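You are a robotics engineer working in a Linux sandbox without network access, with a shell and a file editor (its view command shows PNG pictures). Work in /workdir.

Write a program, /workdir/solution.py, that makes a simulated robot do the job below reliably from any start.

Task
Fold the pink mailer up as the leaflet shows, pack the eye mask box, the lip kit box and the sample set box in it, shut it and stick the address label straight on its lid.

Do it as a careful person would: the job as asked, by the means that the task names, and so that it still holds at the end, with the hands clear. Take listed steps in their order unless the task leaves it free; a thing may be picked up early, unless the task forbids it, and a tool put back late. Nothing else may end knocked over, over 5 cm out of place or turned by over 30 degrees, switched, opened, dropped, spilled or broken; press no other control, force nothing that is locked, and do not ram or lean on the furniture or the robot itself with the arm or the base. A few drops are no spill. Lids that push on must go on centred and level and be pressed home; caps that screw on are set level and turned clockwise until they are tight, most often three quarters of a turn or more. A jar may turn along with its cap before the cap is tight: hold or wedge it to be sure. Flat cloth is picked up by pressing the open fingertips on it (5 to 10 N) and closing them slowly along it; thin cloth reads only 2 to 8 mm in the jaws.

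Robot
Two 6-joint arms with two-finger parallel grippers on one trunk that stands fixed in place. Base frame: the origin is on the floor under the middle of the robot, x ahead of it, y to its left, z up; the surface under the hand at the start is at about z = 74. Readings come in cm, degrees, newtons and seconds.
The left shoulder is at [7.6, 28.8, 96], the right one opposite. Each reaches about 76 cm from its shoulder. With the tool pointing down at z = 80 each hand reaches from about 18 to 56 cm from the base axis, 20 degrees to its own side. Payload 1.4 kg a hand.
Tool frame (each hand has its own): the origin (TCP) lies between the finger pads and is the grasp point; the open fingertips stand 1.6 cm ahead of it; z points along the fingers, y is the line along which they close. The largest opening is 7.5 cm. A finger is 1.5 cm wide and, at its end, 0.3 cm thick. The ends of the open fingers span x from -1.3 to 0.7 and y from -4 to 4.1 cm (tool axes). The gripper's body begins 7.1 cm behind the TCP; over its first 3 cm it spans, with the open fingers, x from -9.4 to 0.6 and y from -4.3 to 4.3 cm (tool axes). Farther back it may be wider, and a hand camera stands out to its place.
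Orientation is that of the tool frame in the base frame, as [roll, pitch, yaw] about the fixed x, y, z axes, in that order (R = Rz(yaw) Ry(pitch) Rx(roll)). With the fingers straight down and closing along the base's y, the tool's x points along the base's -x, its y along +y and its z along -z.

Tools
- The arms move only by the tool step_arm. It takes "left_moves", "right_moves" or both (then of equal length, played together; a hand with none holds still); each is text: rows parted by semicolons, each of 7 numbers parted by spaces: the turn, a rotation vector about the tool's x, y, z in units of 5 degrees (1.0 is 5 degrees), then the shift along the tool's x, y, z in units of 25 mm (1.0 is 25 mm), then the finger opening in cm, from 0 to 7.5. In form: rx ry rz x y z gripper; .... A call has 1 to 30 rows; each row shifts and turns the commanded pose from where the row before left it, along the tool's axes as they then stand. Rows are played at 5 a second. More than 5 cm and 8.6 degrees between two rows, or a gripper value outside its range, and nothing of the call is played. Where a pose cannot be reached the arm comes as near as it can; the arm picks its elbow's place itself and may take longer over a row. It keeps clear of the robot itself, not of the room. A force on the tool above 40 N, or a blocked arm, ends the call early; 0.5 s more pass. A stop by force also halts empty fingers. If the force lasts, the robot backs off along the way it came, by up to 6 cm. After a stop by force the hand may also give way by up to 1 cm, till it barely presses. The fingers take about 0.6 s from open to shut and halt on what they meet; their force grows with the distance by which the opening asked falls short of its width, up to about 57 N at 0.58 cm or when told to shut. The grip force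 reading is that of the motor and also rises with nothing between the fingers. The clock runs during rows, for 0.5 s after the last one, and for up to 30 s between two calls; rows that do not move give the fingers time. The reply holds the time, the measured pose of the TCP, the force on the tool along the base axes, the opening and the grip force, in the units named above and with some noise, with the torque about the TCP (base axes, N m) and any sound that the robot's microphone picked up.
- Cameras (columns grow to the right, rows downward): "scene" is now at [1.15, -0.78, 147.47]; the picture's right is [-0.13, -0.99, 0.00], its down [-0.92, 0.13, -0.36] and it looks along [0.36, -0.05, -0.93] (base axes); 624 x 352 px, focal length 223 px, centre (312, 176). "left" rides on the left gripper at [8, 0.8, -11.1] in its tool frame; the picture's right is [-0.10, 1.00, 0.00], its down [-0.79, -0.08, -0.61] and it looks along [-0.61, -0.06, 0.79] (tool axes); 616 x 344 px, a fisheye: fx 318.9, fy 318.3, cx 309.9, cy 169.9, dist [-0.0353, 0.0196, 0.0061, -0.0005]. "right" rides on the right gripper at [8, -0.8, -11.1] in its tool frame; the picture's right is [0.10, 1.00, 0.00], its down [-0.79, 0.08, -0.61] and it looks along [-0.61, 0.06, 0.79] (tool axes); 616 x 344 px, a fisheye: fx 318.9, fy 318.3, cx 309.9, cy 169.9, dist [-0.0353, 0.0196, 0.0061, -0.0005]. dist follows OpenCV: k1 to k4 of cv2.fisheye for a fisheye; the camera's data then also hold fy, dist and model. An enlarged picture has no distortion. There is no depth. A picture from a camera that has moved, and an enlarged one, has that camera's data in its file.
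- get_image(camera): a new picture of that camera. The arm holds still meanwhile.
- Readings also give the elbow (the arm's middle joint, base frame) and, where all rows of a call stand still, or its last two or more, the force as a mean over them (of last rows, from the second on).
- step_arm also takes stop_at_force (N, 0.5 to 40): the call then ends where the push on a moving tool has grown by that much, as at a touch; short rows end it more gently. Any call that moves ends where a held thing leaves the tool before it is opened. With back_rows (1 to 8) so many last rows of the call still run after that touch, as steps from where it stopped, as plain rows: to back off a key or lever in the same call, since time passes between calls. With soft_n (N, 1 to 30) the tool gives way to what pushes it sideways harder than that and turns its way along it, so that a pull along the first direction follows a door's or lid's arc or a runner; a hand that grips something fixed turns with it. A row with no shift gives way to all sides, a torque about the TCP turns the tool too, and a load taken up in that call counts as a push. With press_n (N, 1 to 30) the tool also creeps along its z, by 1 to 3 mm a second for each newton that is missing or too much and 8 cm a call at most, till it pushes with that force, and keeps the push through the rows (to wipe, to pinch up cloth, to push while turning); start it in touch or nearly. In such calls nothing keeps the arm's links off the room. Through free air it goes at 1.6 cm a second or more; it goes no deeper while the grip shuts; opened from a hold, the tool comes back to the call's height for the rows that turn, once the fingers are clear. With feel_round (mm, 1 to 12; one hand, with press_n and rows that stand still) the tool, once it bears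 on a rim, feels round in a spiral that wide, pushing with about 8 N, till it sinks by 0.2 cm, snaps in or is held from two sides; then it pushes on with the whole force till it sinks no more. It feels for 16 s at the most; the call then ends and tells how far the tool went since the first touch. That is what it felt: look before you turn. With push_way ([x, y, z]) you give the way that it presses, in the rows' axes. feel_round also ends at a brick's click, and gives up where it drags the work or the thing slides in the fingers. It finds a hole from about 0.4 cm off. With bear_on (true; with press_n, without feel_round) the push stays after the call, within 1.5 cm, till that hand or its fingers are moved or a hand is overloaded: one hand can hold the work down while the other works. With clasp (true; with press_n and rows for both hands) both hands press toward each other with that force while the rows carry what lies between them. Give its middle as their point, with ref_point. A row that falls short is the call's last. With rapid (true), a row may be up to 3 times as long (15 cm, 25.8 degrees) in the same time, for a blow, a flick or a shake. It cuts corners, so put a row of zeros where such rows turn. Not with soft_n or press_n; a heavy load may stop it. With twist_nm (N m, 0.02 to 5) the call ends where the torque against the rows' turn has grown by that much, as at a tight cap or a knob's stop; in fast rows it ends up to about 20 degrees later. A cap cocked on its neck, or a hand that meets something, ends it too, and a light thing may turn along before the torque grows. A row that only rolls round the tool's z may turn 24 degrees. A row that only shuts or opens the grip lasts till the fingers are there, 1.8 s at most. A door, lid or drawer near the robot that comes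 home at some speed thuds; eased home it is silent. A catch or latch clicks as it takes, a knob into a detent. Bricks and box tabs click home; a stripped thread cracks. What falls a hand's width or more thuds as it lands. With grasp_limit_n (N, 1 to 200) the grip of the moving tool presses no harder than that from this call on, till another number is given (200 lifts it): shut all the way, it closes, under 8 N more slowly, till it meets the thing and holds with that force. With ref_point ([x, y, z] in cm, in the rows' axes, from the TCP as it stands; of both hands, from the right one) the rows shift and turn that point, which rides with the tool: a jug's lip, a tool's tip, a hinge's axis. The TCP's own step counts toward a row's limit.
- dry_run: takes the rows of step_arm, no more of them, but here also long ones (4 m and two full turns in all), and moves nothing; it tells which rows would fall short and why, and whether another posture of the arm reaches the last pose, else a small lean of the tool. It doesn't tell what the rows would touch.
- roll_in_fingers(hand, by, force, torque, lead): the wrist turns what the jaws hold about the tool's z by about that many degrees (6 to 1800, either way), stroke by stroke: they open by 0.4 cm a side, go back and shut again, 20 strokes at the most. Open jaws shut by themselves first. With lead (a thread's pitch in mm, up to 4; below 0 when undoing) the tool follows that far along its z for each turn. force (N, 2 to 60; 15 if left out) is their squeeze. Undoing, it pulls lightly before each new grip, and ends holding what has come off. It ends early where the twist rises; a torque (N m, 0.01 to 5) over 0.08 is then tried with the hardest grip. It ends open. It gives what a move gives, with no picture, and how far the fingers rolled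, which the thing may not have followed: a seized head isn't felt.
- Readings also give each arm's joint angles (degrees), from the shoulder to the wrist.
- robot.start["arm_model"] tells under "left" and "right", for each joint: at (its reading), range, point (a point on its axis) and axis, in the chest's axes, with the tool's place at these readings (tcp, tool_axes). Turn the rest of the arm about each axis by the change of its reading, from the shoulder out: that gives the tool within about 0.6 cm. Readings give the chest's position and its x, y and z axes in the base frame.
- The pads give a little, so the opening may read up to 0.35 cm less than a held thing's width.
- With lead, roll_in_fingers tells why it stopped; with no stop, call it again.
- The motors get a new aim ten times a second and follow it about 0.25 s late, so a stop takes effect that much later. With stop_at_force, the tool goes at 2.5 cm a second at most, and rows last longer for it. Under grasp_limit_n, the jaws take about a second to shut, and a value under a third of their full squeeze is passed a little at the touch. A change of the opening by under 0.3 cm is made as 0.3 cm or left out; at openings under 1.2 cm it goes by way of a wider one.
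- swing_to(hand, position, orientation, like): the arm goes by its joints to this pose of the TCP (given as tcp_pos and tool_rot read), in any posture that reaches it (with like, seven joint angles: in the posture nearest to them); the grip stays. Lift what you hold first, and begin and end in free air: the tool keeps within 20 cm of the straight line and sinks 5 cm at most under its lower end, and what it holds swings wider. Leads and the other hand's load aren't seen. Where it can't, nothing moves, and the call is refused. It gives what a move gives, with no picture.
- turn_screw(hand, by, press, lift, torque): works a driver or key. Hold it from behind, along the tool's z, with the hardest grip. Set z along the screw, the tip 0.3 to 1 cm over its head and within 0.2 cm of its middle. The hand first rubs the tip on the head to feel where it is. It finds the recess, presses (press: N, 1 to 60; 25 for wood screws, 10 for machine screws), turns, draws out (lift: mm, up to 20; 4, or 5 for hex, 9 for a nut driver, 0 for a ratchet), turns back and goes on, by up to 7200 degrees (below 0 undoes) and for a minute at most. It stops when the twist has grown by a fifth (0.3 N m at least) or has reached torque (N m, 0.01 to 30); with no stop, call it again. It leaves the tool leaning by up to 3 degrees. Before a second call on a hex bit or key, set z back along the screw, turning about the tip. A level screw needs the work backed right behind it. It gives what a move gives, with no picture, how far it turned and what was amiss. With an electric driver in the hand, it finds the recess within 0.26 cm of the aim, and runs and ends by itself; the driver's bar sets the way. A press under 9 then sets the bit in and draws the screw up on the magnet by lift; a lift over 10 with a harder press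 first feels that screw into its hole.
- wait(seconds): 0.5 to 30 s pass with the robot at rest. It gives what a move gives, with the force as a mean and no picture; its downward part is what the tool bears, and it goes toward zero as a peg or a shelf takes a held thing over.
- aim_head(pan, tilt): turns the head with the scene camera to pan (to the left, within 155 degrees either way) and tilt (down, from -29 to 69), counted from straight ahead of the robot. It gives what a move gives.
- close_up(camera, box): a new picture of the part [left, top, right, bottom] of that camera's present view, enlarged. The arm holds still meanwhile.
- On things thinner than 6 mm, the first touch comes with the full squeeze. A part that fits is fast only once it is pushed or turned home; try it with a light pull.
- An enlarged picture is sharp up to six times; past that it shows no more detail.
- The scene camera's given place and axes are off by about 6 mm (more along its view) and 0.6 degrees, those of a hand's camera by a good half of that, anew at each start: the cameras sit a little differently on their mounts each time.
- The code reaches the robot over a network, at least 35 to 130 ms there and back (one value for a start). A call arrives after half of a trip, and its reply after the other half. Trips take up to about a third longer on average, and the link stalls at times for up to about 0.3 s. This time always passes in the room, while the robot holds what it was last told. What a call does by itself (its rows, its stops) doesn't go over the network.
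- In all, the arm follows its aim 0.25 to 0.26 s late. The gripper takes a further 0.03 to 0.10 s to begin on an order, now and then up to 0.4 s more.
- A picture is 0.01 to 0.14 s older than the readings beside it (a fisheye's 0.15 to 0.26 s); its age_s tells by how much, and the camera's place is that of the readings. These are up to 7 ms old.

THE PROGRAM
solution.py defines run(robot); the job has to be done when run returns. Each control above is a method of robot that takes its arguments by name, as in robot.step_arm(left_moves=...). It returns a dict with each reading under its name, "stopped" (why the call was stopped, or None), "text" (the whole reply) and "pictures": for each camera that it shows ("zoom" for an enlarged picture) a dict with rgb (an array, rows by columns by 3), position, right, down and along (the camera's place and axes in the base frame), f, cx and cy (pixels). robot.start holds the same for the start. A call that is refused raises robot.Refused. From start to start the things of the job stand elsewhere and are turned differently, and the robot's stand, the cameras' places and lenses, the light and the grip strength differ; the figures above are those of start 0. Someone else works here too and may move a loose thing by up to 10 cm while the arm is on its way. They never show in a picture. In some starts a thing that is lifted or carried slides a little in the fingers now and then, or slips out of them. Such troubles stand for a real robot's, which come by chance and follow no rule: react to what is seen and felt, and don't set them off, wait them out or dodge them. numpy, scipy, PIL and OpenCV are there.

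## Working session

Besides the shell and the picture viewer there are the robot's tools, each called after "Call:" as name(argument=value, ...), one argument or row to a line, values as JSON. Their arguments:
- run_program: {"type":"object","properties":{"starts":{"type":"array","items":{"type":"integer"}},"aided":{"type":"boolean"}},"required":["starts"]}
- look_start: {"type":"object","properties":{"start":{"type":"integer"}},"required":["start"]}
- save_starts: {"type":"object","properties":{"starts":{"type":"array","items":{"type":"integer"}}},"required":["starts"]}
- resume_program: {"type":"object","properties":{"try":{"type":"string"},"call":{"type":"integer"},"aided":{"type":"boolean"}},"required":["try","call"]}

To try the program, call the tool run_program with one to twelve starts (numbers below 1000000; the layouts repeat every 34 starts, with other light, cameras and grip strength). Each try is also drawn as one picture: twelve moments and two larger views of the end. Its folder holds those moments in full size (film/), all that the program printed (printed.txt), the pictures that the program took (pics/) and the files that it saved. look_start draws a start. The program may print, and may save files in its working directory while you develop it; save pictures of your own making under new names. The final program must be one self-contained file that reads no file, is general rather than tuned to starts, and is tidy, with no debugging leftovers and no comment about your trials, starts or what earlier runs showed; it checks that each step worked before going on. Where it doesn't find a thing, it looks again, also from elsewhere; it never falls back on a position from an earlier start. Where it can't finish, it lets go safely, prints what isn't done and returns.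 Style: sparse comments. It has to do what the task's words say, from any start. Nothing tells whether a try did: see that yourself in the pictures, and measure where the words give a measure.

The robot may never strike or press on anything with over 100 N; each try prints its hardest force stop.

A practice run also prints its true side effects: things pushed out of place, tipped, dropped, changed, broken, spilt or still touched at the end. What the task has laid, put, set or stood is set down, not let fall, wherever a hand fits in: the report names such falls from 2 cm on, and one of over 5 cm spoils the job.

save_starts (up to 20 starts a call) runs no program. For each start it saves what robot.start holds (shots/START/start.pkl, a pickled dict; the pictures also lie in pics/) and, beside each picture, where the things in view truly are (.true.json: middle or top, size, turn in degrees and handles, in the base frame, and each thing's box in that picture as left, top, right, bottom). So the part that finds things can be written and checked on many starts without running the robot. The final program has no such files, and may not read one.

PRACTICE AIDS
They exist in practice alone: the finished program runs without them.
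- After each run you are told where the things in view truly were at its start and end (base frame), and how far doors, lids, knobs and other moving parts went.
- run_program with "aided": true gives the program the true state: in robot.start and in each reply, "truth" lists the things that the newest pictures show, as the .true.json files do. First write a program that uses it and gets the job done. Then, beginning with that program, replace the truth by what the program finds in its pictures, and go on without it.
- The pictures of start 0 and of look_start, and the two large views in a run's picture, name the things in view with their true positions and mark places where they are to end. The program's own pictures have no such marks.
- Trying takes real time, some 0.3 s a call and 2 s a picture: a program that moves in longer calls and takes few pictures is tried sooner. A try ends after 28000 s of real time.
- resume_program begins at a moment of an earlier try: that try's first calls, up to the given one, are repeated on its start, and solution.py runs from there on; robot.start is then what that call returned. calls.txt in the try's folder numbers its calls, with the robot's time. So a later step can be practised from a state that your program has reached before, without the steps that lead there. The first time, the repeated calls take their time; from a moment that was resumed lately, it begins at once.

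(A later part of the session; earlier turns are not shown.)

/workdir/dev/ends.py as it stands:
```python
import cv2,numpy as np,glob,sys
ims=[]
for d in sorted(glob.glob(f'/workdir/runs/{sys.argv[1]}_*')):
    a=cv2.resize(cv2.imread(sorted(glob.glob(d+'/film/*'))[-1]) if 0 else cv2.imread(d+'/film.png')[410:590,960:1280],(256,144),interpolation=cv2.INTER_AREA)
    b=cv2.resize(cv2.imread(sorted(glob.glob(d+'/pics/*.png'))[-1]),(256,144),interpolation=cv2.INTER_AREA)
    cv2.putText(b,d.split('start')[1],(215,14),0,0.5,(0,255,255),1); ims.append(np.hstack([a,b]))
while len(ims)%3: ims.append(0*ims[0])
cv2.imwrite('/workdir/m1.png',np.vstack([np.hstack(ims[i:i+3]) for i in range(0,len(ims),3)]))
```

Call:
run_program(
  starts=[240,241,242,243,244,245,246,247,248,249,250,251],
)

```text
start 240: the program ran to its end; ended at 635 s after 301 calls; force stops 0; side effects: none; picture: runs/145_start240/film.png
truly, at the start (base frame, cm): pink mailer middle [37.9, -0.3, 74.1], turned -75.0 degrees; eye mask box middle [31.5, -22.7, 74.8], turned -128.0 degrees; pink mailer inside top [38.3, -0.2, 74.3], turned -75.0 degrees; lip kit box middle [46.1, -30.5, 74.8], turned -76.0 degrees; sample set box middle [66.7, -17.3, 74.8], turned 161.0 degrees; address label middle [47.1, 41.1, 81.5], turned -82.0 degrees; pink mailer left outer wall middle [34.7, 11.8, 74.1], turned to -0.0 degrees (shut 90.0, open 0.0); pink mailer right front ear middle [32.2, -13.8, 74.1], turned to -0.0 degrees (shut 90.0, open 0.0); pink mailer left front ear middle [26.3, 8.7, 74.1], turned to -0.0 degrees (shut 90.0, open 0.0); pink mailer left wall top middle [33.8, 15.1, 74.1], turned to 0.0 degrees (shut 90.0, open 0.0); pink mailer right wall top middle [42.0,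 -15.8, 74.1], turned to 0.0 degrees (shut 90.0, open 0.0); pink mailer right inner wall middle [42.8, -19.1, 74.1], turned to 0.0 degrees (shut 90.0, open 0.0); pink mailer right outer wall middle [41.1, -12.4, 74.1], turned to -0.0 degrees (shut 90.0, open 0.0); pink mailer left inner wall middle [33.0, 18.5, 74.1], turned to 0.0 degrees (shut 90.0, open 0.0); pink mailer left back ear middle [43.6, 13.2, 74.1], turned to 0.0 degrees (shut 90.0, open 0.0); pink mailer front wall middle [29.2, -2.6, 74.1], turned to 0.0 degrees (shut 90.0, open 0.0)
truly, at the end (base frame, cm): pink mailer middle [42.3, 6.5, 74.1], turned -82.0 degrees; address label middle [42.6, 5.0, 80.4], turned -81.0 degrees; label feeder middle [50.6, 41.6, 77.7], turned -82.0 degrees; pink mailer left wall top middle [41.0, 15.4, 80.5], turned to 78.7 degrees (shut 90.0, open 0.0); pink mailer left front ear middle [37.7, 14.9, 77.2], turned to 89.7 degrees (shut 90.0, open 0.0); pink mailer left outer wall middle [41.0, 15.8, 77.3], turned to 89.7 degrees (shut 90.0, open 0.0); pink mailer left inner wall middle [41.1, 15.1, 77.5], turned to 100.6 degrees (shut 90.0, open 0.0); pink mailer left lid wing middle [41.3, 14.1, 77.9], turned to 103.1 degrees (shut 90.0, open 0.0)
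truly, parts that move: pink mailer left outer wall turns from 90 (shut) to 0 (open) degrees: -0 at the start, -0 to 90.6 on the way, 89.7 at the end; pink mailer right front ear turns from 90 (shut) to 0 (open) degrees: -0 at the start, -0 to 172 on the way, 89.5 at the end; pink mailer left front ear turns from 90 (shut) to 0 (open) degrees: -0 at the start, -0 to 168.2 on the way, 89.7 at the end; pink mailer left wall top turns from 90 (shut) to 0 (open) degrees: 0 at the start, 0 to 84.1 on the way, 78.7 at the end; pink mailer right wall top turns from 90 (shut) to 0 (open) degrees: 0 at the start, -0.1 to 99.5 on the way, 82.3 at the end; pink mailer right inner wall turns from 90 (shut) to 0 (open) degrees: 0 at the start, 0 to 104.6 on the way, 97 at the end; pink mailer right outer wall turns from 90 (shut) to 0 (open) degrees: -0 at the start, -1.4 to 90.4 on the way, 89.6 at the end; pink mailer left inner wall turns from 90 (shut) to 0 (open) degrees: 0 at the start, 0 to 110.9 on the way, 100.6 at the end
The mailer is folded, packed, shut and labelled.

start 241: the program ran to its end; ended at 691 s after 316 calls; force stops 0; side effects: none; picture: runs/145_start241/film.png
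truly, at the start (base frame, cm): pink mailer middle [41.5, 2.6, 74.1], turned 124.0 degrees; eye mask box middle [24.2, -31.2, 74.8], turned 8.0 degrees; pink mailer inside top [41.2, 2.4, 74.3], turned 124.0 degrees; lip kit box middle [45.0, -27.3, 74.8], turned -180.0 degrees; sample set box middle [55.2, -24.7, 74.8], turned -53.0 degrees; address label middle [29.7, 32.4, 81.5], turned -87.0 degrees; pink mailer right back ear middle [27.7, 7.4, 74.1], turned to 0.0 degrees (shut 90.0, open 0.0); pink mailer right lid wing middle [20.7, 1.5, 74.1], turned to 0.0 degrees (shut 90.0, open 0.0); pink mailer right outer wall middle [34.6, 13.1, 74.1], turned to -0.0 degrees (shut 90.0, open 0.0); pink mailer right wall top middle [32.7, 16.0, 74.1], turned to 0.0 degrees (shut 90.0, open 0.0); pink mailer back wall middle [34.0, -2.4, 74.1], turned to -0.0 degrees (shut 90.0, open 0.0); pink mailer right inner wall middle [30.8, 18.8, 74.1], turned to 0.0 degrees (shut 90.0, open 0.0); pink mailer lid middle [26.5, -7.3, 74.1], turned to -0.0 degrees (shut 90.0, open 0.0); pink mailer right front ear middle [42.5, 17.2, 74.1], turned to -0.0 degrees (shut 90.0, open 0.0); pink mailer tuck flap middle [19.4, -12.0, 74.1], turned to -0.0 degrees (shut 90.0, open 0.0); pink mailer front wall middle [49.0, 7.6, 74.1], turned to 0.0 degrees (shut 90.0, open 0.0)
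truly, at the end (base frame, cm): pink mailer middle [43.8, 6.2, 74.1], turned -83.0 degrees; address label middle [44.2, 4.6, 80.4], turned -82.0 degrees; label feeder middle [33.3, 32.6, 77.7], turned -87.0 degrees; mailer leaflet middle [58.4, 41.2, 87.3], turned -90.0 degrees; pink mailer left wall top middle [42.6, 15.1, 80.5], turned to 81.6 degrees (shut 90.0, open 0.0); pink mailer left front ear middle [39.3, 14.7, 77.2], turned to 89.5 degrees (shut 90.0, open 0.0); pink mailer left outer wall middle [42.6, 15.5, 77.3], turned to 89.6 degrees (shut 90.0, open 0.0); pink mailer left inner wall middle [42.7, 14.8, 77.5], turned to 97.7 degrees (shut 90.0, open 0.0); pink mailer left lid wing middle [42.9, 13.8, 77.9], turned to 103.1 degrees (shut 90.0, open 0.0)
truly, parts that move: pink mailer right back ear turns from 90 (shut) to 0 (open) degrees: 0 at the start, -1.2 to 136.5 on the way, 89.5 at the end; pink mailer right lid wing turns from 90 (shut) to 0 (open) degrees: 0 at the start, -26.4 to 172 on the way, 103.3 at the end; pink mailer right outer wall turns from 90 (shut) to 0 (open) degrees: -0 at the start, -3.6 to 90.4 on the way, 89.6 at the end; pink mailer right wall top turns from 90 (shut) to 0 (open) degrees: 0 at the start, 0 to 99.4 on the way, 80.8 at the end; pink mailer back wall turns from 90 (shut) to 0 (open) degrees: -0 at the start, -0.7 to 138.1 on the way, 91.1 at the end; pink mailer right inner wall turns from 90 (shut) to 0 (open) degrees: 0 at the start, 0 to 108.5 on the way, 98.5 at the end; pink mailer lid turns from 90 (shut) to 0 (open) degrees: -0 at the start, -1.6 to 91.3 on the way, 91.2 at the end; pink mailer right front ear turns from 90 (shut) to 0 (open) degrees: -0 at the start, -0 to 172 on the way, 89.5 at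 the end
The mailer is folded, packed, shut and labelled.

start 242: the program ran to its end; ended at 672 s after 333 calls; force stops 0; side effects: none; picture: runs/145_start242/film.png
truly, at the start (base frame, cm): pink mailer middle [36.6, -5.0, 74.1], turned -91.0 degrees; eye mask box middle [46.0, -43.1, 74.8], turned -52.0 degrees; pink mailer inside top [37.0, -5.0, 74.3], turned -91.0 degrees; lip kit box middle [29.1, -38.5, 74.8], turned -45.0 degrees; sample set box middle [51.3, -26.4, 74.8], turned 76.0 degrees; address label middle [39.3, 32.5, 81.5], turned -111.0 degrees; label feeder middle [42.6, 31.2, 77.7], turned -111.0 degrees; pink mailer right inner wall middle [36.3, -24.4, 74.1], turned to 0.0 degrees (shut 90.0, open 0.0); pink mailer right wall top middle [36.4, -21.0, 74.1], turned to 0.0 degrees (shut 90.0, open 0.0); pink mailer right outer wall middle [36.4, -17.5, 74.1], turned to -0.0 degrees (shut 90.0, open 0.0); pink mailer right front ear middle [27.5, -16.5, 74.1], turned to -0.0 degrees (shut 90.0, open 0.0); pink mailer right back ear middle [45.4, -16.8, 74.1], turned to 0.0 degrees (shut 90.0, open 0.0); pink mailer left inner wall middle [37.0, 14.4, 74.1], turned to 0.0 degrees (shut 90.0, open 0.0); mailer leaflet middle [63.4, 36.2, 87.3], turned -90.0 degrees; pink mailer left wall top middle [36.9, 11.0, 74.1], turned to 0.0 degrees (shut 90.0, open 0.0); pink mailer front wall middle [27.6, -4.9, 74.1], turned to 0.0 degrees (shut 90.0, open 0.0)
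truly, at the end (base frame, cm): pink mailer middle [43.7, 6.4, 74.1], turned -81.0 degrees; address label middle [44.2, 4.9, 80.4], turned -80.0 degrees; label feeder middle [42.6, 31.2, 77.7], turned -111.0 degrees; pink mailer left wall top middle [42.2, 15.3, 80.5], turned to 83.8 degrees (shut 90.0, open 0.0); pink mailer left outer wall middle [42.2, 15.6, 77.3], turned to 89.6 degrees (shut 90.0, open 0.0); pink mailer left inner wall middle [42.3, 14.9, 77.4], turned to 95.5 degrees (shut 90.0, open 0.0); pink mailer left lid wing middle [42.5, 14.0, 77.9], turned to 103.1 degrees (shut 90.0, open 0.0); mailer leaflet middle [63.4, 36.2, 87.3], turned -90.0 degrees
truly, parts that move: pink mailer right inner wall turns from 90 (shut) to 0 (open) degrees: 0 at the start, 0 to 105 on the way, 98.4 at the end; pink mailer right wall top turns from 90 (shut) to 0 (open) degrees: 0 at the start, 0 to 99.4 on the way, 80.8 at the end; pink mailer right outer wall turns from 90 (shut) to 0 (open) degrees: -0 at the start, -4.5 to 90.4 on the way, 89.6 at the end; pink mailer right front ear turns from 90 (shut) to 0 (open) degrees: -0 at the start, -0 to 172 on the way, 89.5 at the end; pink mailer right back ear turns from 90 (shut) to 0 (open) degrees: 0 at the start, 0 to 148.1 on the way, 89.5 at the end; pink mailer left inner wall turns from 90 (shut) to 0 (open) degrees: 0 at the start, 0 to 109.3 on the way, 95.5 at the end; pink mailer left wall top turns from 90 (shut) to 0 (open) degrees: 0 at the start, 0 to 98.6 on the way, 83.8 at the end; pink mailer front wall turns from 90 (shut) to 0 (open) degrees: 0 at the start, 0 to 89.5 on the way, 89.4 at the end
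The mailer is folded, packed, shut and labelled.

start 243: the program ran to its end; ended at 697 s after 326 calls; force stops 0; side effects: none; picture: runs/145_start243/film.png
truly, at the start (base frame, cm): pink mailer middle [33.0, -2.2, 74.1], turned -109.0 degrees; eye mask box middle [24.2, -36.3, 74.8], turned 22.0 degrees; pink mailer inside top [33.3, -2.3, 74.3], turned -109.0 degrees; lip kit box middle [36.4, -29.7, 74.8], turned -155.0 degrees; sample set box middle [53.1, -34.4, 74.8], turned -57.0 degrees; address label middle [30.9, 36.2, 81.5], turned -103.0 degrees; pink mailer front wall middle [24.4, 0.7, 74.1], turned to 0.0 degrees (shut 90.0, open 0.0); pink mailer left front ear middle [28.2, 11.7, 74.1], turned to -0.0 degrees (shut 90.0, open 0.0); pink mailer right inner wall middle [26.7, -20.6, 74.1], turned to 0.0 degrees (shut 90.0, open 0.0); pink mailer right back ear middle [37.7, -16.1, 74.1], turned to 0.0 degrees (shut 90.0, open 0.0); pink mailer left outer wall middle [37.0, 9.7, 74.1], turned to -0.0 degrees (shut 90.0, open 0.0); pink mailer right wall top middle [27.8, -17.3, 74.1], turned to 0.0 degrees (shut 90.0, open 0.0); pink mailer right front ear middle [20.8, -10.3, 74.1], turned to -0.0 degrees (shut 90.0, open 0.0); pink mailer right outer wall middle [29.0, -14.0, 74.1], turned to -0.0 degrees (shut 90.0, open 0.0); pink mailer right lid wing middle [46.6, -17.9, 74.1], turned to 0.0 degrees (shut 90.0, open 0.0); pink mailer left wall top middle [38.1, 13.0, 74.1], turned to 0.0 degrees (shut 90.0, open 0.0)
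truly, at the end (base frame, cm): pink mailer middle [42.7, -2.7, 74.1], turned -96.0 degrees; address label middle [42.3, -4.5, 80.4], turned -97.0 degrees; label feeder middle [34.3, 35.3, 77.7], turned -103.0 degrees; mailer leaflet middle [58.3, 33.0, 87.3], turned -88.0 degrees; pink mailer right wall top middle [41.7, -11.7, 80.5], turned to 81.1 degrees (shut 90.0, open 0.0); pink mailer right outer wall middle [41.6, -12.0, 77.3], turned to 89.6 degrees (shut 90.0, open 0.0); pink mailer right inner wall middle [41.7, -11.3, 77.5], turned to 98.2 degrees (shut 90.0, open 0.0); pink mailer right lid wing middle [41.9, -10.3, 77.9], turned to 103.1 degrees (shut 90.0, open 0.0)
truly, parts that move: pink mailer front wall turns from 90 (shut) to 0 (open) degrees: 0 at the start, 0 to 90.1 on the way, 89.6 at the end; pink mailer left front ear turns from 90 (shut) to 0 (open) degrees: -0 at the start, -0 to 157.6 on the way, 90 at the end; pink mailer right inner wall turns from 90 (shut) to 0 (open) degrees: 0 at the start, 0 to 106.9 on the way, 98.2 at the end; pink mailer right back ear turns from 90 (shut) to 0 (open) degrees: 0 at the start, -1.2 to 157.7 on the way, 89.9 at the end; pink mailer left outer wall turns from 90 (shut) to 0 (open) degrees: -0 at the start, -0 to 90.5 on the way, 89.7 at the end; pink mailer right wall top turns from 90 (shut) to 0 (open) degrees: 0 at the start, 0 to 98.9 on the way, 81.1 at the end; pink mailer right front ear turns from 90 (shut) to 0 (open) degrees: -0 at the start, -0 to 172 on the way, 89.9 at the end; pink mailer right outer wall turns from 90 (shut) to 0 (open) degrees: -0 at the start, -0 to 90.4 on the way, 89.6 at the end
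The mailer is folded, packed, shut and labelled.

start 244: the program ran to its end; ended at 619 s after 292 calls; force stops 0; side effects: none; picture: runs/145_start244/film.png
truly, at the start (base frame, cm): pink mailer middle [23.9, 6.4, 74.1], turned -94.0 degrees; eye mask box middle [40.1, -33.2, 74.8], turned -136.0 degrees; pink mailer inside top [24.3, 6.4, 74.3], turned -94.0 degrees; lip kit box middle [24.3, -38.7, 74.8], turned -130.0 degrees; sample set box middle [33.4, -16.1, 74.8], turned 48.0 degrees; address label middle [30.5, 43.0, 81.5], turned -116.0 degrees; pink mailer back wall middle [32.9, 5.8, 74.1], turned to -0.0 degrees (shut 90.0, open 0.0); pink mailer left back ear middle [33.6, 17.4, 74.1], turned to 0.0 degrees (shut 90.0, open 0.0); pink mailer left outer wall middle [24.7, 18.9, 74.1], turned to -0.0 degrees (shut 90.0, open 0.0); pink mailer lid middle [41.8, 5.2, 74.1], turned to -0.0 degrees (shut 90.0, open 0.0); pink mailer left lid wing middle [42.6, 15.7, 74.1], turned to 0.0 degrees (shut 90.0, open 0.0); pink mailer right back ear middle [32.0, -5.8, 74.1], turned to 0.0 degrees (shut 90.0, open 0.0); pink mailer left wall top middle [25.0, 22.4, 74.1], turned to 0.0 degrees (shut 90.0, open 0.0); pink mailer right lid wing middle [41.1, -5.3, 74.1], turned to 0.0 degrees (shut 90.0, open 0.0); pink mailer right inner wall middle [22.5, -12.9, 74.1], turned to 0.0 degrees (shut 90.0, open 0.0); pink mailer right wall top middle [22.8, -9.5, 74.1], turned to 0.0 degrees (shut 90.0, open 0.0)
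truly, at the end (base frame, cm): pink mailer middle [43.0, -1.6, 74.1], turned -109.0 degrees; address label middle [42.4, -3.7, 80.4], turned -108.0 degrees; label feeder middle [33.7, 41.5, 77.7], turned -116.0 degrees; mailer leaflet middle [58.1, 40.4, 87.3], turned -91.0 degrees; pink mailer right wall top middle [40.1, -10.2, 80.5], turned to 85.3 degrees (shut 90.0, open 0.0); pink mailer right outer wall middle [40.0, -10.5, 77.3], turned to 89.6 degrees (shut 90.0, open 0.0); pink mailer right front ear middle [37.0, -9.1, 77.2], turned to 89.5 degrees (shut 90.0, open 0.0); pink mailer right inner wall middle [40.2, -9.8, 77.4], turned to 94.0 degrees (shut 90.0, open 0.0); pink mailer right lid wing middle [40.6, -8.9, 77.9], turned to 103.1 degrees (shut 90.0, open 0.0)
truly, parts that move: pink mailer back wall turns from 90 (shut) to 0 (open) degrees: -0 at the start, -1.2 to 136.8 on the way, 91 at the end; pink mailer left back ear turns from 90 (shut) to 0 (open) degrees: 0 at the start, -0.6 to 165.4 on the way, 89.5 at the end; pink mailer left outer wall turns from 90 (shut) to 0 (open) degrees: -0 at the start, -0 to 90.4 on the way, 89.6 at the end; pink mailer lid turns from 90 (shut) to 0 (open) degrees: -0 at the start, -2.7 to 91.3 on the way, 91.3 at the end; pink mailer left lid wing turns from 90 (shut) to 0 (open) degrees: 0 at the start, -1.5 to 172 on the way, 102.9 at the end; pink mailer right back ear turns from 90 (shut) to 0 (open) degrees: 0 at the start, -0.6 to 150 on the way, 89.5 at the end; pink mailer left wall top turns from 90 (shut) to 0 (open) degrees: 0 at the start, 0 to 98.1 on the way, 84.1 at the end; pink mailer right lid wing turns from 90 (shut) to 0 (open) degrees: 0 at the start, -14.8 to 172 on the way, 103.1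 at the end
The mailer is folded, packed, shut and labelled.

start 245: the program ran to its end; ended at 812 s after 360 calls; force stops 0; side effects: none; picture: runs/145_start245/film.png
truly, at the start (base frame, cm): pink mailer middle [31.3, 10.9, 74.1], turned -86.0 degrees; eye mask box middle [51.9, -9.0, 74.8], turned -11.0 degrees; pink mailer inside top [31.7, 10.9, 74.3], turned -86.0 degrees; lip kit box middle [30.5, -30.5, 74.8], turned -5.0 degrees; sample set box middle [45.9, -24.3, 74.8], turned -78.0 degrees; address label middle [39.5, 49.3, 81.5], turned -55.0 degrees; pink mailer front wall middle [22.3, 10.2, 74.1], turned to 0.0 degrees (shut 90.0, open 0.0); pink mailer left outer wall middle [30.4, 23.3, 74.1], turned to -0.0 degrees (shut 90.0, open 0.0); pink mailer back wall middle [40.3, 11.5, 74.1], turned to -0.0 degrees (shut 90.0, open 0.0); pink mailer left front ear middle [21.6, 21.8, 74.1], turned to -0.0 degrees (shut 90.0, open 0.0); pink mailer left wall top middle [30.2, 26.8, 74.1], turned to 0.0 degrees (shut 90.0, open 0.0); pink mailer left back ear middle [39.4, 23.1, 74.1], turned to 0.0 degrees (shut 90.0, open 0.0); pink mailer right outer wall middle [32.1, -1.6, 74.1], turned to -0.0 degrees (shut 90.0, open 0.0); pink mailer left inner wall middle [29.9, 30.2, 74.1], turned to 0.0 degrees (shut 90.0, open 0.0); pink mailer right front ear middle [23.2, -1.4, 74.1], turned to -0.0 degrees (shut 90.0, open 0.0); pink mailer right back ear middle [41.0, -0.1, 74.1], turned to 0.0 degrees (shut 90.0, open 0.0)
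truly, at the end (base frame, cm): pink mailer middle [43.0, 6.7, 74.1], turned -80.0 degrees; address label middle [43.3, 4.6, 80.4], turned -80.0 degrees; label feeder middle [42.4, 51.3, 77.7], turned -55.0 degrees; pink mailer left wall top middle [41.4, 15.6, 80.5], turned to 84.1 degrees (shut 90.0, open 0.0); pink mailer left outer wall middle [41.4, 15.9, 77.3], turned to 89.6 degrees (shut 90.0, open 0.0); pink mailer left inner wall middle [41.5, 15.2, 77.4], turned to 95.2 degrees (shut 90.0, open 0.0); pink mailer left lid wing middle [41.7, 14.3, 77.9], turned to 103.0 degrees (shut 90.0, open 0.0); mailer leaflet middle [62.8, 52.1, 87.3], turned -89.0 degrees
truly, parts that move: pink mailer front wall turns from 90 (shut) to 0 (open) degrees: 0 at the start, 0 to 91.5 on the way, 89.4 at the end; pink mailer left outer wall turns from 90 (shut) to 0 (open) degrees: -0 at the start, -0 to 90.5 on the way, 89.6 at the end; pink mailer back wall turns from 90 (shut) to 0 (open) degrees: -0 at the start, -1.1 to 137.4 on the way, 91 at the end; pink mailer left front ear turns from 90 (shut) to 0 (open) degrees: -0 at the start, -1.2 to 158.8 on the way, 89.5 at the end; pink mailer left wall top turns from 90 (shut) to 0 (open) degrees: 0 at the start, 0 to 97.6 on the way, 84.1 at the end; pink mailer left back ear turns from 90 (shut) to 0 (open) degrees: 0 at the start, -1 to 157.1 on the way, 89.5 at the end; pink mailer right outer wall turns from 90 (shut) to 0 (open) degrees: -0 at the start, -2.1 to 90.4 on the way, 89.6 at the end; pink mailer left inner wall turns from 90 (shut) to 0 (open) degrees: 0 at the start, 0 to 112.6 on the way, 95.2 at the end
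The mailer is folded, packed, shut and labelled.

start 246: the program ran to its end; ended at 688 s after 312 calls; force stops 1, the hardest at 40 N; side effects: none; picture: runs/145_start246/film.png
truly, at the start (base frame, cm): pink mailer middle [46.8, -4.7, 74.1], turned -7.0 degrees; eye mask box middle [30.7, -37.2, 74.8], turned -133.0 degrees; pink mailer inside top [46.9, -4.3, 74.3], turned -7.0 degrees; lip kit box middle [44.8, -32.1, 74.8], turned 125.0 degrees; sample set box middle [34.8, -22.2, 74.8], turned 162.0 degrees; address label middle [37.2, 43.9, 81.5], turned -91.0 degrees; pink mailer left back ear middle [36.3, 5.5, 74.1], turned to 0.0 degrees (shut 90.0, open 0.0); pink mailer left lid wing middle [38.5, 14.4, 74.1], turned to 0.0 degrees (shut 90.0, open 0.0); pink mailer left wall top middle [31.0, -2.8, 74.1], turned to 0.0 degrees (shut 90.0, open 0.0); pink mailer left outer wall middle [34.4, -3.2, 74.1], turned to -0.0 degrees (shut 90.0, open 0.0); pink mailer left inner wall middle [27.6, -2.4, 74.1], turned to 0.0 degrees (shut 90.0, open 0.0); pink mailer back wall middle [47.9, 4.3, 74.1], turned to -0.0 degrees (shut 90.0, open 0.0); pink mailer lid middle [48.9, 13.2, 74.1], turned to -0.0 degrees (shut 90.0, open 0.0); pink mailer tuck flap middle [49.9, 21.6, 74.1], turned to -0.0 degrees (shut 90.0, open 0.0); pink mailer left front ear middle [34.3, -12.2, 74.1], turned to -0.0 degrees (shut 90.0, open 0.0); pink mailer front wall middle [45.8, -13.6, 74.1], turned to 0.0 degrees (shut 90.0, open 0.0)
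truly, at the end (base frame, cm): pink mailer middle [47.6, -0.2, 74.1], turned -98.0 degrees; address label middle [47.2, -2.3, 80.4], turned -98.0 degrees; label feeder middle [40.7, 43.8, 77.7], turned -91.0 degrees; mailer leaflet middle [62.2, 46.7, 87.3], turned -88.0 degrees; pink mailer right wall top middle [46.3, -9.1, 80.5], turned to 80.7 degrees (shut 90.0, open 0.0)
truly, parts that move: pink mailer left back ear turns from 90 (shut) to 0 (open) degrees: 0 at the start, -1 to 166.3 on the way, 89.9 at the end; pink mailer left lid wing turns from 90 (shut) to 0 (open) degrees: 0 at the start, -1.4 to 172 on the way, 103 at the end; pink mailer left wall top turns from 90 (shut) to 0 (open) degrees: 0 at the start, 0 to 98 on the way, 84.5 at the end; pink mailer left outer wall turns from 90 (shut) to 0 (open) degrees: -0 at the start, -0 to 90.4 on the way, 89.6 at the end; pink mailer left inner wall turns from 90 (shut) to 0 (open) degrees: 0 at the start, 0 to 105.4 on the way, 94.8 at the end; pink mailer back wall turns from 90 (shut) to 0 (open) degrees: -0 at the start, -0.8 to 137 on the way, 91 at the end; pink mailer lid turns from 90 (shut) to 0 (open) degrees: -0 at the start, -1.4 to 91.3 on the way, 91.3 at the end; pink mailer tuck flap turns from 90 (shut) to 0 (open) degrees: -0 at the start, -0.2 to 115.2 on the way, 88.3 at the end
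The mailer is folded, packed, shut and labelled.

start 247: the program ran to its end; ended at 653 s after 295 calls; force stops 0; side effects: none; picture: runs/145_start247/film.png
truly, at the start (base frame, cm): pink mailer middle [43.9, 5.1, 74.1], turned -77.0 degrees; eye mask box middle [36.2, -18.3, 74.8], turned 75.0 degrees; pink mailer inside top [44.3, 5.2, 74.3], turned -77.0 degrees; lip kit box middle [49.4, -34.8, 74.8], turned 86.0 degrees; sample set box middle [58.5, -29.7, 74.8], turned 117.0 degrees; address label middle [43.5, 49.9, 81.5], turned -95.0 degrees; pink mailer left front ear middle [32.6, 14.5, 74.1], turned to -0.0 degrees (shut 90.0, open 0.0); pink mailer right front ear middle [37.7, -8.2, 74.1], turned to -0.0 degrees (shut 90.0, open 0.0); pink mailer front wall middle [35.1, 3.1, 74.1], turned to 0.0 degrees (shut 90.0, open 0.0); pink mailer left outer wall middle [41.1, 17.3, 74.1], turned to -0.0 degrees (shut 90.0, open 0.0); pink mailer left wall top middle [40.4, 20.7, 74.1], turned to 0.0 degrees (shut 90.0, open 0.0); pink mailer left inner wall middle [39.6, 24.0, 74.1], turned to 0.0 degrees (shut 90.0, open 0.0); pink mailer right wall top middle [47.4, -10.5, 74.1], turned to 0.0 degrees (shut 90.0, open 0.0); pink mailer right outer wall middle [46.6, -7.1, 74.1], turned to -0.0 degrees (shut 90.0, open 0.0); pink mailer right inner wall middle [48.1, -13.8, 74.1], turned to 0.0 degrees (shut 90.0, open 0.0); pink mailer left back ear middle [50.0, 18.4, 74.1], turned to 0.0 degrees (shut 90.0, open 0.0)
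truly, at the end (base frame, cm): pink mailer middle [46.5, 0.2, 74.1], turned -98.0 degrees; address label middle [46.3, -1.8, 80.4], turned -98.0 degrees; label feeder middle [47.0, 49.6, 77.7], turned -95.0 degrees; pink mailer right wall top middle [45.3, -8.8, 80.5], turned to 80.2 degrees (shut 90.0, open 0.0)
truly, parts that move: pink mailer left front ear turns from 90 (shut) to 0 (open) degrees: -0 at the start, -0 to 169.1 on the way, 90 at the end; pink mailer right front ear turns from 90 (shut) to 0 (open) degrees: -0 at the start, -0 to 172 on the way, 89.5 at the end; pink mailer front wall turns from 90 (shut) to 0 (open) degrees: 0 at the start, 0 to 89.7 on the way, 89.4 at the end; pink mailer left outer wall turns from 90 (shut) to 0 (open) degrees: -0 at the start, -0 to 90.8 on the way, 89.6 at the end; pink mailer left wall top turns from 90 (shut) to 0 (open) degrees: 0 at the start, 0 to 90 on the way, 80.9 at the end; pink mailer left inner wall turns from 90 (shut) to 0 (open) degrees: 0 at the start, 0 to 111 on the way, 98.3 at the end; pink mailer right wall top turns from 90 (shut) to 0 (open) degrees: 0 at the start, 0 to 98.2 on the way, 80.2 at the end; pink mailer right outer wall turns from 90 (shut) to 0 (open) degrees: -0 at the start, -0 to 90.4 on the way, 89.6 at the end
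The mailer is folded, packed, shut and labelled.

start 248: the program ran to its end; ended at 652 s after 299 calls; force stops 0; side effects: none; picture: runs/145_start248/film.png
truly, at the start (base frame, cm): pink mailer middle [34.0, 19.6, 74.1], turned -98.0 degrees; eye mask box middle [31.1, -13.4, 74.8], turned 109.0 degrees; pink mailer inside top [34.4, 19.6, 74.3], turned -98.0 degrees; lip kit box middle [32.4, -26.3, 74.8], turned -60.0 degrees; sample set box middle [54.7, -2.1, 74.8], turned 85.0 degrees; address label middle [34.7, 56.2, 81.5], turned -57.0 degrees; pink mailer right inner wall middle [31.1, 0.4, 74.1], turned to 0.0 degrees (shut 90.0, open 0.0); pink mailer left front ear middle [26.9, 32.4, 74.1], turned to -0.0 degrees (shut 90.0, open 0.0); pink mailer front wall middle [25.1, 20.9, 74.1], turned to -0.0 degrees (shut 90.0, open 0.0); pink mailer right wall top middle [31.6, 3.8, 74.1], turned to 0.0 degrees (shut 90.0, open 0.0); pink mailer left outer wall middle [35.8, 32.0, 74.1], turned to -0.0 degrees (shut 90.0, open 0.0); pink mailer right outer wall middle [32.1, 7.2, 74.1], turned to -0.0 degrees (shut 90.0, open 0.0); pink mailer left wall top middle [36.3, 35.4, 74.1], turned to 0.0 degrees (shut 90.0, open 0.0); pink mailer right front ear middle [23.4, 9.4, 74.1], turned to -0.0 degrees (shut 90.0, open 0.0); pink mailer left inner wall middle [36.8, 38.8, 74.1], turned to 0.0 degrees (shut 90.0, open 0.0); pink mailer left back ear middle [44.5, 29.8, 74.1], turned to 0.0 degrees (shut 90.0, open 0.0)
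truly, at the end (base frame, cm): pink mailer middle [43.2, 6.4, 74.1], turned -82.0 degrees; address label middle [43.9, 4.2, 80.4], turned -81.0 degrees; label feeder middle [37.7, 58.1, 77.7], turned -57.0 degrees; pink mailer left wall top middle [42.0, 15.3, 80.5], turned to 81.8 degrees (shut 90.0, open 0.0); pink mailer left front ear middle [38.8, 14.8, 77.2], turned to 89.5 degrees (shut 90.0, open 0.0); pink mailer left outer wall middle [42.0, 15.6, 77.3], turned to 89.6 degrees (shut 90.0, open 0.0); pink mailer left inner wall middle [42.1, 14.9, 77.4], turned to 97.5 degrees (shut 90.0, open 0.0); pink mailer left lid wing middle [42.3, 14.0, 77.9], turned to 103.1 degrees (shut 90.0, open 0.0); mailer leaflet middle [63.2, 56.1, 87.3], turned -86.0 degrees
truly, parts that move: pink mailer right inner wall turns from 90 (shut) to 0 (open) degrees: 0 at the start, 0 to 105.2 on the way, 98 at the end; pink mailer left front ear turns from 90 (shut) to 0 (open) degrees: -0 at the start, -0 to 160.1 on the way, 89.5 at the end; pink mailer front wall turns from 90 (shut) to 0 (open) degrees: -0 at the start, -0 to 89.5 on the way, 89.4 at the end; pink mailer right wall top turns from 90 (shut) to 0 (open) degrees: 0 at the start, 0 to 99.2 on the way, 81.3 at the end; pink mailer left outer wall turns from 90 (shut) to 0 (open) degrees: -0 at the start, -0 to 90.5 on the way, 89.6 at the end; pink mailer right outer wall turns from 90 (shut) to 0 (open) degrees: -0 at the start, -1.7 to 90.4 on the way, 89.6 at the end; pink mailer left wall top turns from 90 (shut) to 0 (open) degrees: 0 at the start, 0 to 90.5 on the way, 81.8 at the end; pink mailer right front ear turns from 90 (shut) to 0 (open) degrees: -0 at the start, -0 to 172 on the way, 89.5 at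 the end
The mailer is folded, packed, shut and labelled.

start 249: the program ran to its end; ended at 658 s after 307 calls; force stops 0; side effects: none; picture: runs/145_start249/film.png
truly, at the start (base frame, cm): pink mailer middle [31.9, 8.6, 74.1], turned -102.0 degrees; eye mask box middle [34.5, -26.2, 74.8], turned 163.0 degrees; pink mailer inside top [32.3, 8.5, 74.3], turned -102.0 degrees; lip kit box middle [38.7, -14.8, 74.8], turned -117.0 degrees; sample set box middle [58.5, -19.5, 74.8], turned -55.0 degrees; address label middle [25.1, 46.1, 81.5], turned -114.0 degrees; pink mailer right wall top middle [28.5, -7.1, 74.1], turned to 0.0 degrees (shut 90.0, open 0.0); pink mailer right inner wall middle [27.8, -10.4, 74.1], turned to 0.0 degrees (shut 90.0, open 0.0); pink mailer right outer wall middle [29.3, -3.7, 74.1], turned to -0.0 degrees (shut 90.0, open 0.0); pink mailer right back ear middle [38.2, -4.7, 74.1], turned to 0.0 degrees (shut 90.0, open 0.0); pink mailer front wall middle [23.1, 10.5, 74.1], turned to 0.0 degrees (shut 90.0, open 0.0); pink mailer left outer wall middle [34.5, 20.8, 74.1], turned to -0.0 degrees (shut 90.0, open 0.0); pink mailer back wall middle [40.8, 6.7, 74.1], turned to -0.0 degrees (shut 90.0, open 0.0); pink mailer left front ear middle [25.6, 21.8, 74.1], turned to -0.0 degrees (shut 90.0, open 0.0); pink mailer left wall top middle [35.3, 24.2, 74.1], turned to 0.0 degrees (shut 90.0, open 0.0); pink mailer left back ear middle [43.1, 18.0, 74.1], turned to 0.0 degrees (shut 90.0, open 0.0)
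truly, at the end (base frame, cm): pink mailer middle [46.4, -0.2, 74.1], turned -98.0 degrees; address label middle [45.9, -2.2, 80.4], turned -98.0 degrees; label feeder middle [28.3, 44.6, 77.7], turned -114.0 degrees; mailer leaflet middle [56.0, 46.1, 87.3], turned -93.0 degrees; pink mailer right wall top middle [45.2, -9.1, 80.5], turned to 81.0 degrees (shut 90.0, open 0.0)
truly, parts that move: pink mailer right wall top turns from 90 (shut) to 0 (open) degrees: 0 at the start, 0 to 98.9 on the way, 81 at the end; pink mailer right inner wall turns from 90 (shut) to 0 (open) degrees: 0 at the start, 0 to 109.9 on the way, 98.3 at the end; pink mailer right outer wall turns from 90 (shut) to 0 (open) degrees: -0 at the start, -4.3 to 90.4 on the way, 89.6 at the end; pink mailer right back ear turns from 90 (shut) to 0 (open) degrees: 0 at the start, -0.9 to 150.7 on the way, 89.5 at the end; pink mailer front wall turns from 90 (shut) to 0 (open) degrees: 0 at the start, 0 to 89.5 on the way, 89.4 at the end; pink mailer left outer wall turns from 90 (shut) to 0 (open) degrees: -0 at the start, -0 to 90.4 on the way, 90.4 at the end; pink mailer back wall turns from 90 (shut) to 0 (open) degrees: -0 at the start, -0.9 to 137.9 on the way, 90.9 at the end; pink mailer left front ear turns from 90 (shut) to 0 (open) degrees: -0 at the start, -0 to 152.4 on the way, 90.3 at the end
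The mailer is folded, packed, shut and labelled.

start 250: the program ran to its end; ended at 679 s after 337 calls; force stops 0; side effects: none; picture: runs/145_start250/film.png
truly, at the start (base frame, cm): pink mailer middle [38.6, 5.5, 74.1], turned -127.0 degrees; eye mask box middle [31.8, -35.0, 74.8], turned -57.0 degrees; pink mailer inside top [38.9, 5.2, 74.3], turned -127.0 degrees; lip kit box middle [45.5, -26.2, 74.8], turned 126.0 degrees; sample set box middle [32.3, -23.3, 74.8], turned -89.0 degrees; address label middle [23.8, 45.1, 81.5], turned -78.0 degrees; pink mailer front wall middle [31.4, 10.9, 74.1], turned to 0.0 degrees (shut 90.0, open 0.0); pink mailer right inner wall middle [26.9, -10.0, 74.1], turned to 0.0 degrees (shut 90.0, open 0.0); pink mailer right wall top middle [29.0, -7.3, 74.1], turned to 0.0 degrees (shut 90.0, open 0.0); pink mailer right front ear middle [24.5, 1.6, 74.1], turned to -0.0 degrees (shut 90.0, open 0.0); pink mailer right back ear middle [38.7, -9.2, 74.1], turned to 0.0 degrees (shut 90.0, open 0.0); pink mailer right outer wall middle [31.1, -4.5, 74.1], turned to -0.0 degrees (shut 90.0, open 0.0); pink mailer left front ear middle [38.4, 20.1, 74.1], turned to -0.0 degrees (shut 90.0, open 0.0); pink mailer right lid wing middle [46.7, -13.8, 74.1], turned to 0.0 degrees (shut 90.0, open 0.0); pink mailer left outer wall middle [46.1, 15.5, 74.1], turned to -0.0 degrees (shut 90.0, open 0.0); pink mailer back wall middle [45.8, 0.0, 74.1], turned to -0.0 degrees (shut 90.0, open 0.0)
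truly, at the end (base frame, cm): pink mailer middle [47.1, 0.6, 74.1], turned -97.0 degrees; address label middle [46.8, -1.3, 80.4], turned -97.0 degrees; label feeder middle [27.3, 45.3, 77.7], turned -80.0 degrees; mailer leaflet middle [53.8, 51.1, 87.3], turned -88.0 degrees; pink mailer right wall top middle [46.0, -8.3, 80.5], turned to 81.1 degrees (shut 90.0, open 0.0)
truly, parts that move: pink mailer front wall turns from 90 (shut) to 0 (open) degrees: 0 at the start, 0 to 89.5 on the way, 89.3 at the end; pink mailer right inner wall turns from 90 (shut) to 0 (open) degrees: 0 at the start, 0 to 107.3 on the way, 98.2 at the end; pink mailer right wall top turns from 90 (shut) to 0 (open) degrees: 0 at the start, 0 to 99 on the way, 81.1 at the end; pink mailer right front ear turns from 90 (shut) to 0 (open) degrees: -0 at the start, -0 to 172 on the way, 89.6 at the end; pink mailer right back ear turns from 90 (shut) to 0 (open) degrees: 0 at the start, -0.8 to 140.7 on the way, 89.5 at the end; pink mailer right outer wall turns from 90 (shut) to 0 (open) degrees: -0 at the start, -4.6 to 90.4 on the way, 89.6 at the end; pink mailer left front ear turns from 90 (shut) to 0 (open) degrees: -0 at the start, -0 to 164.4 on the way, 90.5 at the end; pink mailer right lid wing turns from 90 (shut) to 0 (open) degrees: 0 at the start, -25.8 to 172 on the way, 103.1 at the end
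The mailer is folded, packed, shut and labelled.

start 251: the program ran to its end; ended at 643 s after 299 calls; force stops 0; side effects: none; picture: runs/145_start251/film.png
truly, at the start (base frame, cm): pink mailer middle [41.2, 1.5, 74.1], turned -96.0 degrees; eye mask box middle [37.9, -34.9, 74.8], turned 92.0 degrees; pink mailer inside top [41.6, 1.4, 74.3], turned -96.0 degrees; lip kit box middle [46.6, -30.1, 74.8], turned 76.0 degrees; sample set box middle [55.6, -30.6, 74.8], turned -32.0 degrees; address label middle [40.5, 35.6, 81.5], turned -91.0 degrees; pink mailer front wall middle [32.2, 2.4, 74.1], turned to 0.0 degrees (shut 90.0, open 0.0); pink mailer left front ear middle [33.5, 14.0, 74.1], turned to -0.0 degrees (shut 90.0, open 0.0); pink mailer left outer wall middle [42.5, 13.9, 74.1], turned to -0.0 degrees (shut 90.0, open 0.0); pink mailer right front ear middle [31.1, -9.1, 74.1], turned to -0.0 degrees (shut 90.0, open 0.0); pink mailer left wall top middle [42.9, 17.4, 74.1], turned to 0.0 degrees (shut 90.0, open 0.0); pink mailer left inner wall middle [43.2, 20.8, 74.1], turned to 0.0 degrees (shut 90.0, open 0.0); pink mailer right outer wall middle [39.8, -10.9, 74.1], turned to -0.0 degrees (shut 90.0, open 0.0); pink mailer back wall middle [50.2, 0.5, 74.1], turned to -0.0 degrees (shut 90.0, open 0.0); pink mailer left back ear middle [51.3, 12.1, 74.1], turned to 0.0 degrees (shut 90.0, open 0.0); pink mailer right wall top middle [39.5, -14.4, 74.1], turned to 0.0 degrees (shut 90.0, open 0.0)
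truly, at the end (base frame, cm): pink mailer middle [43.0, 6.2, 74.1], turned -82.0 degrees; address label middle [42.9, 4.6, 80.4], turned -83.0 degrees; label feeder middle [44.1, 35.5, 77.7], turned -91.0 degrees; pink mailer left wall top middle [41.8, 15.2, 80.5], turned to 81.2 degrees (shut 90.0, open 0.0); pink mailer left front ear middle [38.5, 14.7, 77.2], turned to 89.5 degrees (shut 90.0, open 0.0); pink mailer left outer wall middle [41.7, 15.5, 77.3], turned to 89.6 degrees (shut 90.0, open 0.0); pink mailer left inner wall middle [41.8, 14.8, 77.5], turned to 98.1 degrees (shut 90.0, open 0.0); pink mailer left lid wing middle [42.0, 13.9, 77.9], turned to 103.1 degrees (shut 90.0, open 0.0); mailer leaflet middle [62.1, 40.5, 87.3], turned -89.0 degrees
truly, parts that move: pink mailer front wall turns from 90 (shut) to 0 (open) degrees: 0 at the start, 0 to 89.8 on the way, 89.3 at the end; pink mailer left front ear turns from 90 (shut) to 0 (open) degrees: -0 at the start, -0 to 148.3 on the way, 89.5 at the end; pink mailer left outer wall turns from 90 (shut) to 0 (open) degrees: -0 at the start, -0 to 90.4 on the way, 89.6 at the end; pink mailer right front ear turns from 90 (shut) to 0 (open) degrees: -0 at the start, -0 to 172 on the way, 89.5 at the end; pink mailer left wall top turns from 90 (shut) to 0 (open) degrees: 0 at the start, 0 to 97.9 on the way, 81.2 at the end; pink mailer left inner wall turns from 90 (shut) to 0 (open) degrees: 0 at the start, 0 to 110.3 on the way, 98.1 at the end; pink mailer right outer wall turns from 90 (shut) to 0 (open) degrees: -0 at the start, -2 to 90.4 on the way, 89.6 at the end; pink mailer back wall turns from 90 (shut) to 0 (open) degrees: -0 at the start, -0.9 to 137.4 on the way, 91 at the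 end
The mailer is folded, packed, shut and labelled.
```

```bash
cd /workdir && python dev/ends.py 145
```

```text
(no output)
```

View /workdir/m1.png

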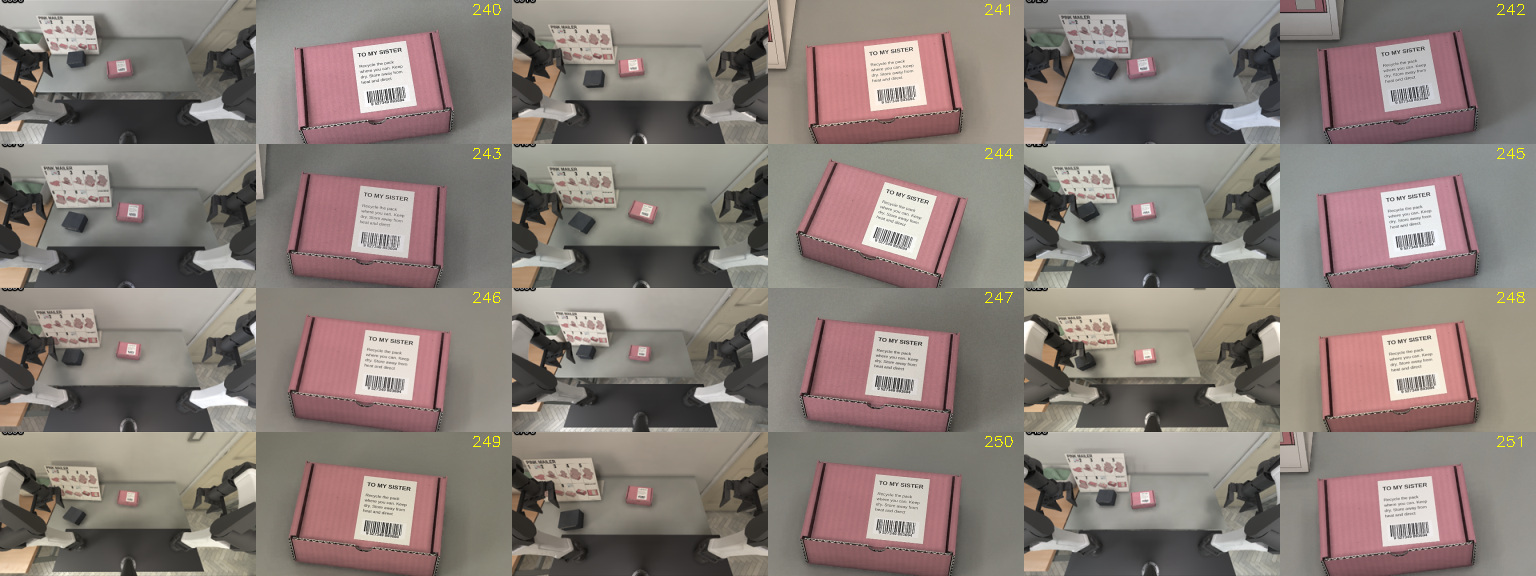

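```bash
cd /workdir && cmp solution.py dev/final_145.py && echo same && wc -l solution.py && awk 'length>120' solution.py | wc -l && python -m py_compile solution.py && grep -n "open(\|imwrite\|\.save(\|pickle\|truth" solution.py | head
```

```text
same
2524 solution.py
0
```

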